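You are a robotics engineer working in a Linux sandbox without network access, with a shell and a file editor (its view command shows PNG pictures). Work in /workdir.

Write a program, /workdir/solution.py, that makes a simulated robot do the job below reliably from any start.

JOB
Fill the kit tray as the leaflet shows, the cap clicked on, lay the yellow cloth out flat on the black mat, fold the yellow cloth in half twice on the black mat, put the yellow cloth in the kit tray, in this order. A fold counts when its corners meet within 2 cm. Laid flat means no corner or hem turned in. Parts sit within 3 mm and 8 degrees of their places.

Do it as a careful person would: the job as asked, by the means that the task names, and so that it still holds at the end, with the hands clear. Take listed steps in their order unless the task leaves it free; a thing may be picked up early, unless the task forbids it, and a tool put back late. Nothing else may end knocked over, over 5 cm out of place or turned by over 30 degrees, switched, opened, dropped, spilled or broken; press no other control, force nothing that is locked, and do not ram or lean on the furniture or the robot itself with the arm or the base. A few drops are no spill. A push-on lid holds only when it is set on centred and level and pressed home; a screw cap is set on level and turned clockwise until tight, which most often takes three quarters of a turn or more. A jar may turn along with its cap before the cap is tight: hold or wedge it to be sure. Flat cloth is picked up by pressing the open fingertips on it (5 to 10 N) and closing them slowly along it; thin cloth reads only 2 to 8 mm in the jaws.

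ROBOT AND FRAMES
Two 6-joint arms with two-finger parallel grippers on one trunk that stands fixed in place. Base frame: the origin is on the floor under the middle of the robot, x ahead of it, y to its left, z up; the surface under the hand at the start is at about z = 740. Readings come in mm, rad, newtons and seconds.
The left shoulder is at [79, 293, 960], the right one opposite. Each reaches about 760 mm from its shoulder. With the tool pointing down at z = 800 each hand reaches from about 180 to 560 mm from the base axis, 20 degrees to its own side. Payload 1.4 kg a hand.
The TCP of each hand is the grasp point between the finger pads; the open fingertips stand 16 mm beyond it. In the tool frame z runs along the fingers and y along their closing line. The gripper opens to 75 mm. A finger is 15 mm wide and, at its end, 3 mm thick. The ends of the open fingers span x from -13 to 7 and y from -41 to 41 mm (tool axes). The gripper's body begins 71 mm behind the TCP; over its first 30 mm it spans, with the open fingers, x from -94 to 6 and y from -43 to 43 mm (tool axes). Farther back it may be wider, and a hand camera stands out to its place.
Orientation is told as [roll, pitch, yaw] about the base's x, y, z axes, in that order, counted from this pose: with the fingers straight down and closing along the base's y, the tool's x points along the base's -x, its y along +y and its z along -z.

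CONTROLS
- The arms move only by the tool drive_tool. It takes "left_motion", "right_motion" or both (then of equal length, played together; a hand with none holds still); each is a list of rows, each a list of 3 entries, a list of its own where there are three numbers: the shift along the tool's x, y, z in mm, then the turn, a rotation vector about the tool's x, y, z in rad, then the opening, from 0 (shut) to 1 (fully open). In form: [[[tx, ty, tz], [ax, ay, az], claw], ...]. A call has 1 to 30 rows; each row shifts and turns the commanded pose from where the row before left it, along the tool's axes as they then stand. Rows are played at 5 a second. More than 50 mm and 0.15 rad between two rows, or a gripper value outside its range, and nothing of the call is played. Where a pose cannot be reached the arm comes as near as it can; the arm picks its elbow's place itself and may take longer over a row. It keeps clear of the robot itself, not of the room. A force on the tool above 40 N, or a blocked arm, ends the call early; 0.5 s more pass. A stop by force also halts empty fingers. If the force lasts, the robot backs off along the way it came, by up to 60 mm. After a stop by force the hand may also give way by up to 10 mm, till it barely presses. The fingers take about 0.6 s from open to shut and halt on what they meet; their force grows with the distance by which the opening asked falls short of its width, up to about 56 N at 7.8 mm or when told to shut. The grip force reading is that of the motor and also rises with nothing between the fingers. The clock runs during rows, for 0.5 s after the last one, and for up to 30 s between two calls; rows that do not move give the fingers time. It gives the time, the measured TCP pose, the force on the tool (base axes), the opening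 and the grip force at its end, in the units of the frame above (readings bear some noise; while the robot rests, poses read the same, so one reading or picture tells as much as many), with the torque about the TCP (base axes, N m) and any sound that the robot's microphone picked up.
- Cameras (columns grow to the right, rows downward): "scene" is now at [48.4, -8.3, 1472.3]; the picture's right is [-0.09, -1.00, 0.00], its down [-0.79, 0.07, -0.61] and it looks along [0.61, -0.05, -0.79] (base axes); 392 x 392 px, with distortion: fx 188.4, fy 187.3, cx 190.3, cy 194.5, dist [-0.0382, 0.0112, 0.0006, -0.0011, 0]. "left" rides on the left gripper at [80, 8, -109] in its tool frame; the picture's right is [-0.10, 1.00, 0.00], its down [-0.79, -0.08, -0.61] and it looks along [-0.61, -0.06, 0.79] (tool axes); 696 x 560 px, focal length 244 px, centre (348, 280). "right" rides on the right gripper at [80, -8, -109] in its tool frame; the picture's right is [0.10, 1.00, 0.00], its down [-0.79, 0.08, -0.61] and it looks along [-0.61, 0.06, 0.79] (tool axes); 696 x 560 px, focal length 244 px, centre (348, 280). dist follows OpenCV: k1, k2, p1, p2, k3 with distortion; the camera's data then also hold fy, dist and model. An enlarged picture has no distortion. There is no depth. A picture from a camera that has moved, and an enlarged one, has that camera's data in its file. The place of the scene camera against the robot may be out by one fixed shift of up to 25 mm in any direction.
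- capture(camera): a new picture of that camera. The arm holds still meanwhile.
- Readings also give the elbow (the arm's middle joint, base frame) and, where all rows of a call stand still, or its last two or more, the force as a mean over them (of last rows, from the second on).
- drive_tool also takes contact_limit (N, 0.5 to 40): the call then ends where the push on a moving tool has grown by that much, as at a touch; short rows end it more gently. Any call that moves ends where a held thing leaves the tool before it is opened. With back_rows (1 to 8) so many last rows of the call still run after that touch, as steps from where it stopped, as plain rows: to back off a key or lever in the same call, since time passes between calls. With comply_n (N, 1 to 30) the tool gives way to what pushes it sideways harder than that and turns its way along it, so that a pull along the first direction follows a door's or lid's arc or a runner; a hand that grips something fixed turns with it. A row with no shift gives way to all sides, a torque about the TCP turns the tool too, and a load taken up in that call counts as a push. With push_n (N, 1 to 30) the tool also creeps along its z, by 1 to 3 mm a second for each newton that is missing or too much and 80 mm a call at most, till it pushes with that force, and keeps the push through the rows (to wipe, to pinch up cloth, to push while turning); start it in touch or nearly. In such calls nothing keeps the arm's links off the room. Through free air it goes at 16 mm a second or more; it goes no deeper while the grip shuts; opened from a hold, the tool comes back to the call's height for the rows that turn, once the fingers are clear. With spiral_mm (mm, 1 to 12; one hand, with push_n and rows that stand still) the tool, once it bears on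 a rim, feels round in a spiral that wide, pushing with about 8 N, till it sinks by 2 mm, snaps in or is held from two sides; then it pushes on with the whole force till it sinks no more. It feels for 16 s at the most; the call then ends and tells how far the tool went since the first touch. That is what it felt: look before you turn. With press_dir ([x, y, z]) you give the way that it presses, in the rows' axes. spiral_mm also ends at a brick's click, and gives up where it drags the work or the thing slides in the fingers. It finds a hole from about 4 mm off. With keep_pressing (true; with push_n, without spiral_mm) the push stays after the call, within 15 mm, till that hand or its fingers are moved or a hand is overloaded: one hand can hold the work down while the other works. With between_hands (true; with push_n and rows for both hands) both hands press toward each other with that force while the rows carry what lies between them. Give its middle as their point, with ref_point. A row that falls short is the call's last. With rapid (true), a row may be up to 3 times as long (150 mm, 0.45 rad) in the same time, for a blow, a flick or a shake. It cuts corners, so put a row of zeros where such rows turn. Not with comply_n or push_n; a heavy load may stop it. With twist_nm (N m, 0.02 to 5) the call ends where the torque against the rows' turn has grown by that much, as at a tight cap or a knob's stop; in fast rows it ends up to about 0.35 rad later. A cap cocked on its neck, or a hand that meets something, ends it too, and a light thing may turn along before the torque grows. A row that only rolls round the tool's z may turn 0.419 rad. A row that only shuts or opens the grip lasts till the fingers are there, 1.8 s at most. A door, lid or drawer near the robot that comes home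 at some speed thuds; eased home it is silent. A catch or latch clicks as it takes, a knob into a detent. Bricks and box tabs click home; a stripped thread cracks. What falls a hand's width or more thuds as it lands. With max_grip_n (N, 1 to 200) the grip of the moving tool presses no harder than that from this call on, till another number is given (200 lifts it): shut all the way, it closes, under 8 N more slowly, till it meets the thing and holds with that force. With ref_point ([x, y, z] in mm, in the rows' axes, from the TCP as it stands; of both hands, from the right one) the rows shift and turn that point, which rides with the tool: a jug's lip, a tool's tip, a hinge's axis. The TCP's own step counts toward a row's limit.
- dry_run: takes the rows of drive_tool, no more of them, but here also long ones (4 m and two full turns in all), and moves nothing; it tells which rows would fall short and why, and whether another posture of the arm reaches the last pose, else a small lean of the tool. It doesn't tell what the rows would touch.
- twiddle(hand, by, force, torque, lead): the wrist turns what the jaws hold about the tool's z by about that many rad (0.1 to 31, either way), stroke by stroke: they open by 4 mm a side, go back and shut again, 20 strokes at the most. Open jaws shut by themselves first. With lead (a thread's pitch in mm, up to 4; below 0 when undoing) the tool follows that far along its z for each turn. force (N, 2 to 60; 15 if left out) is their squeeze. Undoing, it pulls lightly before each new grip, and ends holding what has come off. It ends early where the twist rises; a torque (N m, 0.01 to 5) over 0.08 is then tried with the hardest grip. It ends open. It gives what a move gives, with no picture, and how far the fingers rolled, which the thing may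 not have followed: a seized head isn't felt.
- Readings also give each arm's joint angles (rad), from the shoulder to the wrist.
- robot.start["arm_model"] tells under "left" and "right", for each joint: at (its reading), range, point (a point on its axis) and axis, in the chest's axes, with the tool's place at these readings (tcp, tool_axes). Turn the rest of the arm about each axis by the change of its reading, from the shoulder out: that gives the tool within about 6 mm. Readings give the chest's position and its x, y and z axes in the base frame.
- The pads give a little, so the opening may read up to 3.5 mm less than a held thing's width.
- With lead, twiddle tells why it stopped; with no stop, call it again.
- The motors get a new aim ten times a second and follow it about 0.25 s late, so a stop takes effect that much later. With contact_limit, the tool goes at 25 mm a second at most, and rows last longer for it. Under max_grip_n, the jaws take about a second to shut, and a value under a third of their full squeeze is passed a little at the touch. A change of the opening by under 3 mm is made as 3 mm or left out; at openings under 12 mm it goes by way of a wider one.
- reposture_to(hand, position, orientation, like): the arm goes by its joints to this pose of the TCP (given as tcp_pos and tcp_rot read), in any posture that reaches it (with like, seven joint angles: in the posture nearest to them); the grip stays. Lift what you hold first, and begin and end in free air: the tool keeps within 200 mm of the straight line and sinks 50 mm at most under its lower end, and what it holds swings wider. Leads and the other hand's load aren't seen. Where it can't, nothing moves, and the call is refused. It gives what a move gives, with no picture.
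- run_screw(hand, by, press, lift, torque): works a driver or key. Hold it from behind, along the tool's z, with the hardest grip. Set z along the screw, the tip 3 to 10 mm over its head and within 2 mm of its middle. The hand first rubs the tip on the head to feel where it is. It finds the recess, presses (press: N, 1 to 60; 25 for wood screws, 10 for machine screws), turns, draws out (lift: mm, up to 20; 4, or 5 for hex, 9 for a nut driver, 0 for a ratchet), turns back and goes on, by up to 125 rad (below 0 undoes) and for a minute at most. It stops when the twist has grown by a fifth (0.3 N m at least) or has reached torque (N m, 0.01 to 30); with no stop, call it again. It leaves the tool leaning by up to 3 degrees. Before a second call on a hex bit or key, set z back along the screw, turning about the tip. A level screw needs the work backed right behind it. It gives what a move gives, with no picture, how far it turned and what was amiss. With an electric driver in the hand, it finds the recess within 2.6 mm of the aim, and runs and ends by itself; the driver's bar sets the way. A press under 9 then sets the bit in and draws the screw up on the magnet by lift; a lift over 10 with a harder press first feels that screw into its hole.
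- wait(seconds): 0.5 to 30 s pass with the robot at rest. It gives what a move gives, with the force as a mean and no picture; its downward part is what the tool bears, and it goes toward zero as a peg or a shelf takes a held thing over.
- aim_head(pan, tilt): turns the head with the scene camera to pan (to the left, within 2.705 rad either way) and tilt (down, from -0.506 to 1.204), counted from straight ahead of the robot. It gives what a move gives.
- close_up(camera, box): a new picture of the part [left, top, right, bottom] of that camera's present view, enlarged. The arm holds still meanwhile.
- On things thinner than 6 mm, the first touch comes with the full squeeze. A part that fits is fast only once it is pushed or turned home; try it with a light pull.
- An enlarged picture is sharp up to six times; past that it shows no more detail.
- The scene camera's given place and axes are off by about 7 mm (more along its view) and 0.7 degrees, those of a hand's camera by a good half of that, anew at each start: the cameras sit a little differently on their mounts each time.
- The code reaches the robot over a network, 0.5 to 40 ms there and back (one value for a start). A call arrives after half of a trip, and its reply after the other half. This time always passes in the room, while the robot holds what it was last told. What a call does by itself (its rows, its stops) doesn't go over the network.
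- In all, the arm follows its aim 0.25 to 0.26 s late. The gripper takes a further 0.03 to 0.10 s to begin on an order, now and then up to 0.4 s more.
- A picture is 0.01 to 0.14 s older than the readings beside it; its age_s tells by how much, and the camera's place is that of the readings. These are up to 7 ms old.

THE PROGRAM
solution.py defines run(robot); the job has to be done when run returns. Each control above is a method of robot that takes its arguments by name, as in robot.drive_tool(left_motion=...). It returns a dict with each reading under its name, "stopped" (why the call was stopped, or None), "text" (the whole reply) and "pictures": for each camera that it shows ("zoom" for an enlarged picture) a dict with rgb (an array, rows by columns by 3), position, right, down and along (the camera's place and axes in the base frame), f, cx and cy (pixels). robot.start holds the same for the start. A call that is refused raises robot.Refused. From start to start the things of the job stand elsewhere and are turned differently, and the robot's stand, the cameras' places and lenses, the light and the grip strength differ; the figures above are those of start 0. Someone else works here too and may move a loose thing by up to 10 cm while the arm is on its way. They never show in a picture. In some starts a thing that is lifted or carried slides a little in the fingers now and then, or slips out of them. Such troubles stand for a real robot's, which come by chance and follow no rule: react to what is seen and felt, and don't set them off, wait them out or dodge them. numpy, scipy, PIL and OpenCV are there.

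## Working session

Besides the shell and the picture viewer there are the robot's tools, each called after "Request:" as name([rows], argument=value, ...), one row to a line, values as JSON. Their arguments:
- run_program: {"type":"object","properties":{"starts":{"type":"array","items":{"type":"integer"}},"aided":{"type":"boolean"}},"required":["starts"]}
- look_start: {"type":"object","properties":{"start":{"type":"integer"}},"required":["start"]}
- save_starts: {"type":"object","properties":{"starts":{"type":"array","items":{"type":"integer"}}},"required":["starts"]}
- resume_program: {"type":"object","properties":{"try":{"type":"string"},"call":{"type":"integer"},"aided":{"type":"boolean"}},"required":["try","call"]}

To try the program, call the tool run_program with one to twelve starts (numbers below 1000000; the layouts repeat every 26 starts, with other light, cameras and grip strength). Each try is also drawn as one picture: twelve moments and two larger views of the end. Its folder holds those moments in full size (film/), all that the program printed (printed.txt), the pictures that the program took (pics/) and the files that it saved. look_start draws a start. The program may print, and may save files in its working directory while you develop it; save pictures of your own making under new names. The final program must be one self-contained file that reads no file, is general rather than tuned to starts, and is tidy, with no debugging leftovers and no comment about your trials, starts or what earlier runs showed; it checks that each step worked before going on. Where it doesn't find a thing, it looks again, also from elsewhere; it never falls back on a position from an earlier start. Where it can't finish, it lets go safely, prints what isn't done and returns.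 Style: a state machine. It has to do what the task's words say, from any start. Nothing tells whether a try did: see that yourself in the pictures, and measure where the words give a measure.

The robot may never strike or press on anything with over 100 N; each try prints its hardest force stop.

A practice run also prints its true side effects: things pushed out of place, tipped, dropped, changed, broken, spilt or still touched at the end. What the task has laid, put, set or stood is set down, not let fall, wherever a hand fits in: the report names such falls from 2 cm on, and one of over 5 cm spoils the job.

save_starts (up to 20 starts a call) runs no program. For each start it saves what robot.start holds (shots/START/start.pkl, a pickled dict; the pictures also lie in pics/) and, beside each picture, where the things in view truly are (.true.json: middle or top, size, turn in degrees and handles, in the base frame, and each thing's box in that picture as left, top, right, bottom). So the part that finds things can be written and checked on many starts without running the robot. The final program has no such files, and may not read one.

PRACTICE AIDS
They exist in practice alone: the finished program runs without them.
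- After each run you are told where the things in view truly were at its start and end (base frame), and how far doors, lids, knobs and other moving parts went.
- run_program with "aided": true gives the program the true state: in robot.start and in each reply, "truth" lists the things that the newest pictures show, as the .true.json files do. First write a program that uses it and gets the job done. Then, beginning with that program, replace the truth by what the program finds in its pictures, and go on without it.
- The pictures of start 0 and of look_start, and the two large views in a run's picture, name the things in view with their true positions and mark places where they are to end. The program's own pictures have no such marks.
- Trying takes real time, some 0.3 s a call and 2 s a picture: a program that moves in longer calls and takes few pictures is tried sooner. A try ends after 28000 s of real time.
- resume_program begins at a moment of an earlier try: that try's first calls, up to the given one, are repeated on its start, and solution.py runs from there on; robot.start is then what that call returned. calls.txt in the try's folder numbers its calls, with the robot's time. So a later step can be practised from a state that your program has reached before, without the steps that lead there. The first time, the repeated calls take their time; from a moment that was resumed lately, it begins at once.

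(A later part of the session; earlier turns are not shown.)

View /workdir/view/a.png

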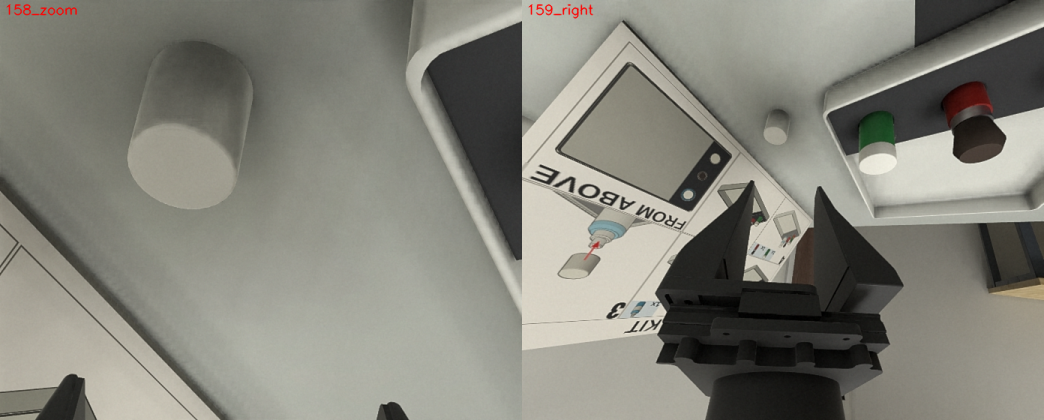

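```bash
cd /workdir && ls && wc -l src/* dev/* && cat b.sh && cat src/58_bench.py
```

```text
__pycache__
b.sh
bd.sh
dev
last.sh
off
pics
rows.sh
runs
shots
show.sh
solution.py
src
start0
tools
view
    25 src/00_head.py
   279 src/10_geometry.py
   270 src/20_arm.py
   371 src/30_rig.py
   241 src/40_tray.py
   101 src/55_cloth_sight.py
   104 src/58_bench.py
   218 src/59_parts.py
   243 src/60_cloth_moves.py
   314 src/62_folding.py
    27 dev/c0.py
    15 dev/c1.py
     3 dev/c2.py
    35 dev/c3.py
    75 dev/c4.py
   167 dev/c5.py
    77 dev/c6.py
    45 dev/c7.py
    26 dev/cal.py
    79 dev/core0.py
    46 dev/dbg.py
    12 dev/e1.py
    16 dev/e2.py
    14 dev/e3.py
    10 dev/p0.py
    12 dev/p1.py
    13 dev/p2.py
    16 dev/p3.py
    20 dev/p4.py
     0 dev/queue.txt
     7 dev/y.py
  2881 total
#!/bin/bash
cd /workdir; cat src/*.py "$@" > solution.py; python3 -m py_compile solution.py


# ---------------------------------------------------------------- what stands where

class Bench:
    """Keeps track of the tray, the parts and the cloth, and tells the rig what to keep clear of."""

    TILES = [(60, -110), (60, 110), (240, -110), (240, 110), (-90, -110), (-90, 110), (240, 340), (-20, 340), (60, -300)]

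    def __init__(self, rig):
        self.rig, self.tray, self.cloth = rig, None, None
        self.poses = {}
        self.publish()

    def publish(self):
        mat = self.rig.mat
        boxes = {"back of the bench": (Frame(mat.world([650, 100]), mat.yaw), np.array([300, 600]), 300),
                 "side of the bench": (Frame(mat.world([100, -565]), mat.yaw), np.array([270, 300]), 45)}
        boxes.update({part.name: part.obstacle(*pose) for part, pose in self.poses.items()})
        if self.tray is not None:
            boxes.update(self.tray.obstacles())
        self.rig.obstacles = boxes

    def put(self, part, pose):
        self.poses.pop(part, None)
        if pose is not None:
            self.poses[part] = pose
        self.publish()

    def on_bench(self, xy):
        return (np.abs(self.rig.mat.local(xy) - [130, 60]) < [305, 460]).all(-1)

    def seat(self, part):
        """Where the part belongs."""
        if part is CAP:
            foot, axis = self.poses[SPRAY]
            return foot + axis * CAP_SEAT, axis
        return at(self.tray.hole(part.name), Tray.FLOOR), UP

    def seated(self, part):
        return part in self.poses and norm(self.poses[part][0] - self.seat(part)[0]) < 3

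    def wide_view(self):
        return self.rig.scene_view(at(self.rig.mat.world([130, 110] + box_corners([290, 400]))))

    def look_at_tray(self):
        """True if the scene camera shows the tray; what sits in it goes along with it."""
        before = self.tray
        inside = [part for part in self.poses if self.seated(part)] if before else []
        for rough in (before, None):
            rough = rough or find_tray(self.wide_view(), self.rig.mat)
            if rough is not None:
                view = self.rig.scene_view(rough.foam_corners())
                for part in inside:
                    view.hide(part.hull(at(rough.world(before.local(self.poses[part][0])), self.poses[part][0][2] - TABLE_Z), UP))
                tray, _, share = rough.fitted(view)
                if share > 0.5:
                    self.move_tray(tray)
                    return True
        return False

    def move_tray(self, tray):
        inside = [part for part in PARTS if self.tray and self.seated(part)]
        self.tray = tray
        for part in inside:
            self.poses[part] = self.seat(part)
        self.publish()

    def spot(self, part, view, near=None, within=130.0):
        """The pose of a loose part in a picture, or None."""
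        if part is CAP:
            for other, pose in self.poses.items():
                if other is not CAP:
                    view.hide(other.hull(*pose))

        def allowed(xy):
            outside = (np.abs(self.tray.local(xy)) > Tray.HALF + 5).any(-1)
            return self.on_bench(xy) & outside & (near is None or norm(xy - near[:2]) < within)

        return part.find(view, allowed)

    def tile(self, xy, half=130):
        return self.rig.scene_view(np.vstack([at(xy[:2] + box_corners([half, half]), height) for height in (0, 60)]))

    def look_for(self, parts):
        """Find these loose parts with the scene camera; gives those that it does not show."""
        tiles, views = [self.rig.mat.world(tile) for tile in self.TILES], {}
        for part in parts:
            last = self.poses.get(part)
            order = range(len(tiles)) if last is None else np.argsort(norm(tiles - last[0][:2]))
            self.put(part, None)
            for i in order:
                if i not in views:
                    views[i] = self.tile(tiles[i])
                rough = self.spot(part, views[i])
                pose = rough and self.spot(part, self.tile(rough[0], 70), rough[0], 40)
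                if pose:
                    self.put(part, pose)
                    break
        return [part for part in parts if part not in self.poses]

    def look_at_cloth(self):
        self.cloth = cloth_outline(self.wide_view(), 8)
        return self.cloth is not None
```

```bash
cd /workdir && cat src/59_parts.py && cat dev/p4.py dev/p3.py dev/p2.py
```

```text
# ---------------------------------------------------------------- handling the parts

class Hold:
    """A way for an arm to hold a part: the hand's pose at the part's place, and how far along it the TCP lies."""

    def __init__(self, arm, part, pose, axes, along):
        self.arm, self.part, self.pose, self.axes, self.along = arm, part, pose, axes, along

    def hand(self, pose=None):
        return PartHands.tcp(self.part, pose or self.pose, self.axes, self.along), self.axes


class PartHands:
    """Picks up the parts, stands them on the bench, and puts them in their places."""

    TILTS = np.arange(-9, 13) * 0.1
    STAND_OFF = 70.0

    def __init__(self, rig, bench):
        self.rig, self.bench = rig, bench
        self.inside = None

    @staticmethod
    def tcp(part, pose, axes, along):
        """The TCP for a hold; the fingertips stay off the bench."""
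        position = pose[0] + pose[1] * np.asarray(along)[..., None]
        lowest = tcp_for(at([0, 0], 3), axes)[..., 2]
        return position + UP * np.maximum(lowest - position[..., 2], 0)[..., None]

    def along(self, part):
        """How far from the part's foot the TCP lies at each tilt, so that the fingertips stay above the foam."""
        tips = 3.0 if part is CAP else Tray.FOAM - Tray.FLOOR + 3
        return tips + TIP * np.cos(self.TILTS) + 10 * np.abs(np.sin(self.TILTS))

    def holds(self, arm, part, pose, rise):
        """For each tilt of the hand against the part, the cost (inf if there is none) and the axes of the best hold."""
        foot, axis = pose
        swings = np.arange(-9, 10) * 0.2 if axis[2] > 0.7 else np.zeros(2)
        facings = at(towards(heading(foot[:2] - arm.base) + swings), -TABLE_Z) if axis[2] > 0.7 else np.array([UP, -UP])
        cosine, sine = np.cos(self.TILTS)[:, None, None], np.sin(self.TILTS)[:, None, None]
        x, z = -facings * cosine - axis * sine, facings * sine - axis * cosine
        axes = np.stack([x, np.cross(z, x), z], -1)
        position = self.tcp(part, pose, axes, self.along(part)[:, None])
        stations = np.array([position, position + UP * rise, position - z * self.STAND_OFF])
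        room = arm.rough_joints(stations, axes)[1].min(0)
        good, clear = room > 0.08, np.zeros(room.shape)
        ignore = (part.name, "foam", "near rim", "far rim") + ("spray",) * (part is CAP and rise > 30)
        clear[good] = self.rig.clearance(stations[:, good], axes[good], ignore, skim=8, gap=2 * part.radius + 22).min(0)
        cost = 0.06 * swings ** 2 + 0.04 / np.maximum(room, 0.01) + 3 / np.maximum(clear, 0.1)
        cost = np.where(good & (clear > 5), cost, np.inf)
        best = cost.argmin(1)
        return cost.min(1) + 0.5 * (self.TILTS - 0.25) ** 2, axes[np.arange(len(best)), best]

    def plan(self, part, source, target, rise):
        """The cost and the holds at both ends for taking a part from one pose to another with one hand."""
        best = (np.inf, None, None)
        for arm in self.rig.arms:
            ends = [self.holds(arm, part, source, 25), self.holds(arm, part, target, rise)]
            cost = ends[0][0] + ends[1][0]
            i = cost.argmin()
            if cost[i] < best[0]:
                best = (cost[i], *(Hold(arm, part, pose, end[1][i], self.along(part)[i]) for pose, end in zip((source, target), ends)))
        return best

    def free_spots(self, part):
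        """Places on the mat where a part can stand well apart from everything else."""
        spots = self.rig.mat.world(np.stack(grid(np.arange(-110, 141, 50), np.arange(-150, 151, 50)), -1))
        gaps = [norm(np.maximum(np.abs(frame.local(spots)) - half, 0))
                for name, (frame, half, _) in self.rig.obstacles.items() if name != part.name]
        gaps.append(norm(spots[:, None] - self.bench.cloth).min(1))
        return spots[np.min(gaps, 0) > 50]

    def plan_relay(self, part, spots, target=None):
        """The holds for standing the part on that one of the spots from which it is best taken on to the target."""
        source, best = self.bench.poses[part], (np.inf, None, None)
        for xy in spots:
            cost, *holds = self.plan(part, source, (at(xy), UP), 25)
            if cost < best[0] and target is not None:
                cost += min(self.plan(part, (at(xy), UP), target, 40)[0], 10 + norm(xy - target[0][:2]) / 100)
            best = min(best, (cost + norm(xy - source[0][:2]) / 1000, *holds), key=lambda option: option[0])
        return best[1:]

    def sight(self, hold):
        """Look at the part from before it; its pose, or None."""
        arm, part = hold.arm, hold.part
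        around = np.vstack([part.hull(*hold.pose) + np.r_[offset, 0] for offset in box_corners([18, 18])])
        return (self.bench.spot(part, self.rig.hand_zoom(arm, around), hold.pose[0], 35)
                or self.bench.spot(part, self.rig.hand_view(arm, learn=False), hold.pose[0]))

    def pick(self, hold):
        """True if the hand has lifted the part."""
        rig, arm, part = self.rig, hold.arm, hold.part
        back, opening = hold.axes[:, 2] * self.STAND_OFF, (2 * part.radius + 22) / FULL_GAP
        rig.swing({arm: rig.joint_path(arm, [(hold.hand()[0] - back, hold.axes)])[0]}, claws={arm: opening})
        pose = self.sight(hold)
        log('   sight', part.name, pose and (pose[0] - hold.pose[0]).round(1))
        if pose is None or norm(pose[0] - hold.pose[0]) > 20 or pose[1] @ hold.pose[1] < 0.97:
            return False
        position, axes = hold.hand(pose)
        rig.line(arm, (position - back * 0.7, axes), (position - back * 0.2, axes), step=12)
        rig.line(arm, (position, axes), step=7)
        rig.settle(arm, within=3)
        rig.grip({arm: 0}, 7, max_grip_n=30)
        hand = arm.pose
        log('   gap', arm.gap, 'miss', (hand[0] - position).round(1))
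        if abs(arm.gap - 2 * part.radius + 1) > 4:
            self.release(arm, part)
            return False
        self.bench.put(part, None)
        self.take_in(arm, part, ((pose[0] - hand[0]) @ hand[1] * [1, 0, 1], unit(pose[1] @ hand[1] * [1, 0, 1])))
        return rig.shift(arm, UP * 25, step=8)

    def take_in(self, arm, part, inside):
        """Note the part's pose in the tool's axes."""
        self.inside, arm.load = inside, part.balls(*inside)

    def held(self, hand):
        return hand[0] + hand[1] @ self.inside[0], hand[1] @ self.inside[1]

    def hand_for(self, axes, pose):
        """The hand's pose, with about these axes, that brings the held part to this pose."""
        axis = axes @ self.inside[1]
        axes = rot(unit(np.cross(axis, pose[1])) * np.arccos(np.clip(axis @ pose[1], -1, 1))) @ axes
        return pose[0] - axes @ self.inside[0], axes

    def measure(self, arm, part, view):
        """See how the part sits in the fingers; False if it is not there."""
        hand, (foot, axis) = view.hand, self.inside
        grip = -(foot @ axis)

        def pose(x):
            turned = rot([x[4], x[3], 0]) @ axis
            return hand[0] + hand[1] @ (foot + (axis - turned) * grip + x[:3]), hand[1] @ turned

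        (seen, direction), share = part.fit(view, pose, [3, 1, 3, 0.08, 0.01], 6)
        log('   in hand', ((seen - hand[0]) @ hand[1] - foot).round(1), np.degrees(np.cross(axis, direction @ hand[1])).round(1), round(share, 2))
        if share > 0.4:
            self.take_in(arm, part, ((seen - hand[0]) @ hand[1], direction @ hand[1]))
        return share > 0.4

    def release(self, arm, part):
        rig = self.rig
        rig.grip({arm: (2 * part.radius + 20) / FULL_GAP}, 4, max_grip_n=200)
        arm.load = np.empty((0, 4))
        position, axes = arm.goal
        rig.line(arm, (position - axes[:, 2] * self.STAND_OFF, axes), step=12)

    def bring(self, hold, height):
        """Carry the part to this height above its new place; False if it was lost on the way."""
        rig, arm = self.rig, hold.arm
        rig.swing({arm: rig.joint_path(arm, [self.hand_for(hold.axes, (hold.pose[0] + UP * height, hold.pose[1]))])[0]}, step=25)
        return arm.gap > 2 * hold.part.radius - 6

    def set_down(self, hold):
        rig, arm, part = self.rig, hold.arm, hold.part
        if not self.bring(hold, 25):
            return False
        self.measure(arm, part, rig.hand_zoom(arm, part.hull(*self.held(arm.pose)), 25))
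        rig.line(arm, self.hand_for(hold.axes, (hold.pose[0] + UP * 8, hold.pose[1])), step=8)
        rig.line(arm, self.hand_for(hold.axes, (hold.pose[0] - UP * 5, hold.pose[1])), step=3)
        self.bench.put(part, (at(self.held(arm.pose)[0]), hold.pose[1]))
        self.release(arm, part)
        return True

    def aim_at_hole(self, arm, part, touching):
        """Look at the held part and at the foam; the mouth of the part's hole, or None."""
        rig, tray = self.rig, self.bench.tray
        view = rig.hand_zoom(arm, tray.foam_corners())
        close = rig.hand_zoom(arm, part.hull(*self.held(arm.pose)), 12)
        SNAP(view); SNAP(close, part.name)
        for other, place in [(part, self.held(view.hand)), *self.bench.poses.items()]:
            view.hide(other.hull(*place), 3)
        seen, rise, share = tray.fitted(view, 8, 3)
        log('   hole', (seen.hole(part.name) - tray.hole(part.name)).round(1), round(rise, 1), round(share, 2))
        if share < 0.4 or not self.measure(arm, part, close):
            return None
        mouth = at(seen.hole(part.name), Tray.FOAM + rise)
        foot, axis = self.held(close.hand)
        front = foot + unit((close.position - foot) * [1, 1, 0]) * part.radius
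        ray = front - close.position
        pickle.dump(dict(part=part.name, foot=foot, axis=axis, mouth=mouth, tray=(seen.xy, seen.yaw), touching=touching, true=TRUTH(part)), open(f"m{G['n']:02d}.pkl", 'wb'))
        log('   seen', (foot - mouth).round(1), np.degrees(axis[:2]).round(1), 'by touch', (foot - mouth + ray * (mouth[2] - foot[2]) / ray[2]).round(1) if touching else '', 'ray', unit(ray))
        if touching:
            foot = foot + ray * np.clip((mouth[2] - foot[2]) / ray[2], -0.03, 0.03)
            self.take_in(arm, part, ((foot - close.hand[0]) @ close.hand[1], self.inside[1]))
        return mouth

    def insert(self, hold):
        """Set the part lightly on the mouth of its hole, with a better aim each time, until it goes in."""
        rig, arm, part = self.rig, hold.arm, hold.part
        depth = Tray.FOAM - Tray.FLOOR
        if not self.bring(hold, depth + 14):
            return False
        allowance = np.zeros(3)
        for attempt in range(8):
            mouth = self.aim_at_hole(arm, part, attempt > 0)
            if mouth is None:
                return False
            if attempt:
                allowance += 0.7 * np.clip(mouth - self.held(arm.pose)[0], -4, 4) * [1, 1, 0] * (attempt > 1)
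                rig.shift(arm, UP * 22, step=8)
            aim = mouth + allowance
            rig.line(arm, self.hand_for(hold.axes, (aim + UP * 14, UP)), step=8)
            rig.line(arm, self.hand_for(hold.axes, (aim + UP * 7, UP)), step=4)
            log('   above', (self.held(arm.pose)[0] - mouth).round(1), allowance)
            rig.line(arm, self.hand_for(hold.axes, (aim - UP * 13, UP)), step=4)
            log('   entering', (self.held(arm.pose)[0] - mouth).round(1), arm.force)
            if self.held(arm.pose)[0][2] < mouth[2] - 6:
                break
        else:
            return False
        rig.line(arm, self.hand_for(hold.axes, (aim - UP * (depth + 1), UP)), step=4)
        log('   in', (self.held(arm.pose)[0] - mouth).round(1), arm.force); TRUTH(part)
        self.bench.put(part, self.bench.seat(part))
        self.release(arm, part)
        return True
@guard
def run(robot):
    x = G['x'] = X(robot, f'/workdir/runs/115_start{start_no()}/state.pkl'); rig = x.rig; B = Bench(rig); P = PartHands(rig, B)
    log(B.look_at_tray(), B.look_at_cloth())
    for p in (SPRAY, TUBE, BRUSH): B.put(p, B.seat(p))
    log(B.look_at_tray(), B.look_for([CAP])); part = CAP
    cost, a, b = P.plan(part, B.poses[part], B.seat(part), 35); arm = G['arm'] = a.arm; log(cost, arm.name, np.arccos(-a.axes[2, 2]))
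    log(P.pick(a)); TRUTH(CAP); P.bring(b, 34)
    def look():
        SNAP(rig.hand_zoom(arm, np.vstack([CAP.hull(*P.held(arm.pose)), SPRAY.hull(*B.poses[SPRAY])[4:] - UP * 35]), 12)); return TRUTH(CAP)
    seat = b.pose[0].copy()
    for k in range(2):
        d = look(); seat[:2] = P.held(arm.pose)[0][:2] - d[:2]; rig.line(arm, P.hand_for(b.axes, (seat + UP * (26 - 12 * k), UP)), step=4)
    look(); o = rig.other(arm); p = seat
    R = hand_axes(heading(p[:2] - o.base), .9); rig.swing({o: o.reach((at(p[:2] - unit(p[:2] - o.base) * 160, 170), R))}); SNAP(rig.hand_zoom(o, at(p[:2] + box_corners([35, 35]), 75))); SNAP(rig.scene_view(at(p[:2] + box_corners([35, 35]), 75)))
    for h in (4, -4, -12, -20, -30):
        rig.line(arm, P.hand_for(b.axes, (seat + UP * h, UP)), step=3); log(h, (P.held(arm.pose)[0] - seat).round(1), arm.force, arm.gap); TRUTH(CAP)
    look()
    rig.grip({arm: arm.claw}, 10, push_n=20, press_dir=(-UP @ arm.reading[1]).tolist()); log((P.held(arm.pose)[0] - seat).round(1), arm.force, arm.gap); look()
    P.release(arm, part); look()
@guard
def run(robot):
    x = G['x'] = Y(robot) if robot.start['clock'] < 1 else X(robot, f'/workdir/runs/115_start{start_no()}/state.pkl'); rig = x.rig; B = Bench(rig); P = PartHands(rig, B)
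    t0 = time.process_time(); log(B.look_at_tray(), B.look_at_cloth(), B.look_for(PARTS), round(time.process_time() - t0))
    for part in (SPRAY, TUBE, BRUSH):
        for _ in range(3):
            t0 = time.process_time(); cost, a, b = P.plan(part, B.poses[part], B.seat(part), 40); direct = a is not None
            if not direct: a, b = P.plan_relay(part, P.free_spots(part), B.seat(part))
            if a is None: log('no plan', part.name); break
            G['arm'] = a.arm; log(part.name, 'direct' if direct else 'relay', a.arm.name, round(cost, 2), 'tilt', round(np.arccos(-a.axes[2, 2]), 2), b.pose[0].round(), 'cpu', round(time.process_time() - t0, 1))
            rig.park(rig.other(a.arm))
            if not P.pick(a): log('pick failed'); rig.park(a.arm); B.look_for([part]); continue
            ok = P.insert(b) if direct else P.set_down(b); log('  done', ok); TRUTH(part)
            if not ok: return
            if direct: break
    rig.park(*rig.arms); SNAP(B.wide_view())
NAMES = dict(spray='screen spray', tube='swab tube', brush='dust brush', cap='spray cap')
G = {}
def SNAP(v, name=''):
    G['n'] = G.get('n', 0) + 1; cv2.imwrite(f"s{G['n']:02d}_{name}.png", v.rgb[..., ::-1].astype(np.uint8)); pickle.dump(vdump(v), open(f"v{G['n']:02d}.pkl", 'wb'))
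def TRUTH(part):
    T = G['x'].robot.close_up(camera=G['arm'].name, box=[0, 0, 696, 560])['truth']; t = thing(T, NAMES[part.name]); b = thing(T, 'kit tray', 'top') or G.get('b'); G['b'] = b
    if not (t and b): return log('      no truth')
    tr = Tray(b['top'][:2], np.radians(b['yaw'] + 90)); tr = Tray(tr.world([0, 31]), tr.yaw)
    ref = tr.hole(part.name) if part is not CAP else np.array(thing(T, 'screen spray')['centre'][:2])
    d = np.r_[t['centre'][:2] - ref, t['centre'][2] - 740 - part.height / 2]
    log('      true', (t['centre'][:2] - ref).round(1), t['centre'][2] - 740 - part.height / 2, t.get('tilt'), b['top'][:2], b['yaw'])
    return d
def start_no(): return int(os.getcwd().split('start')[-1])
```

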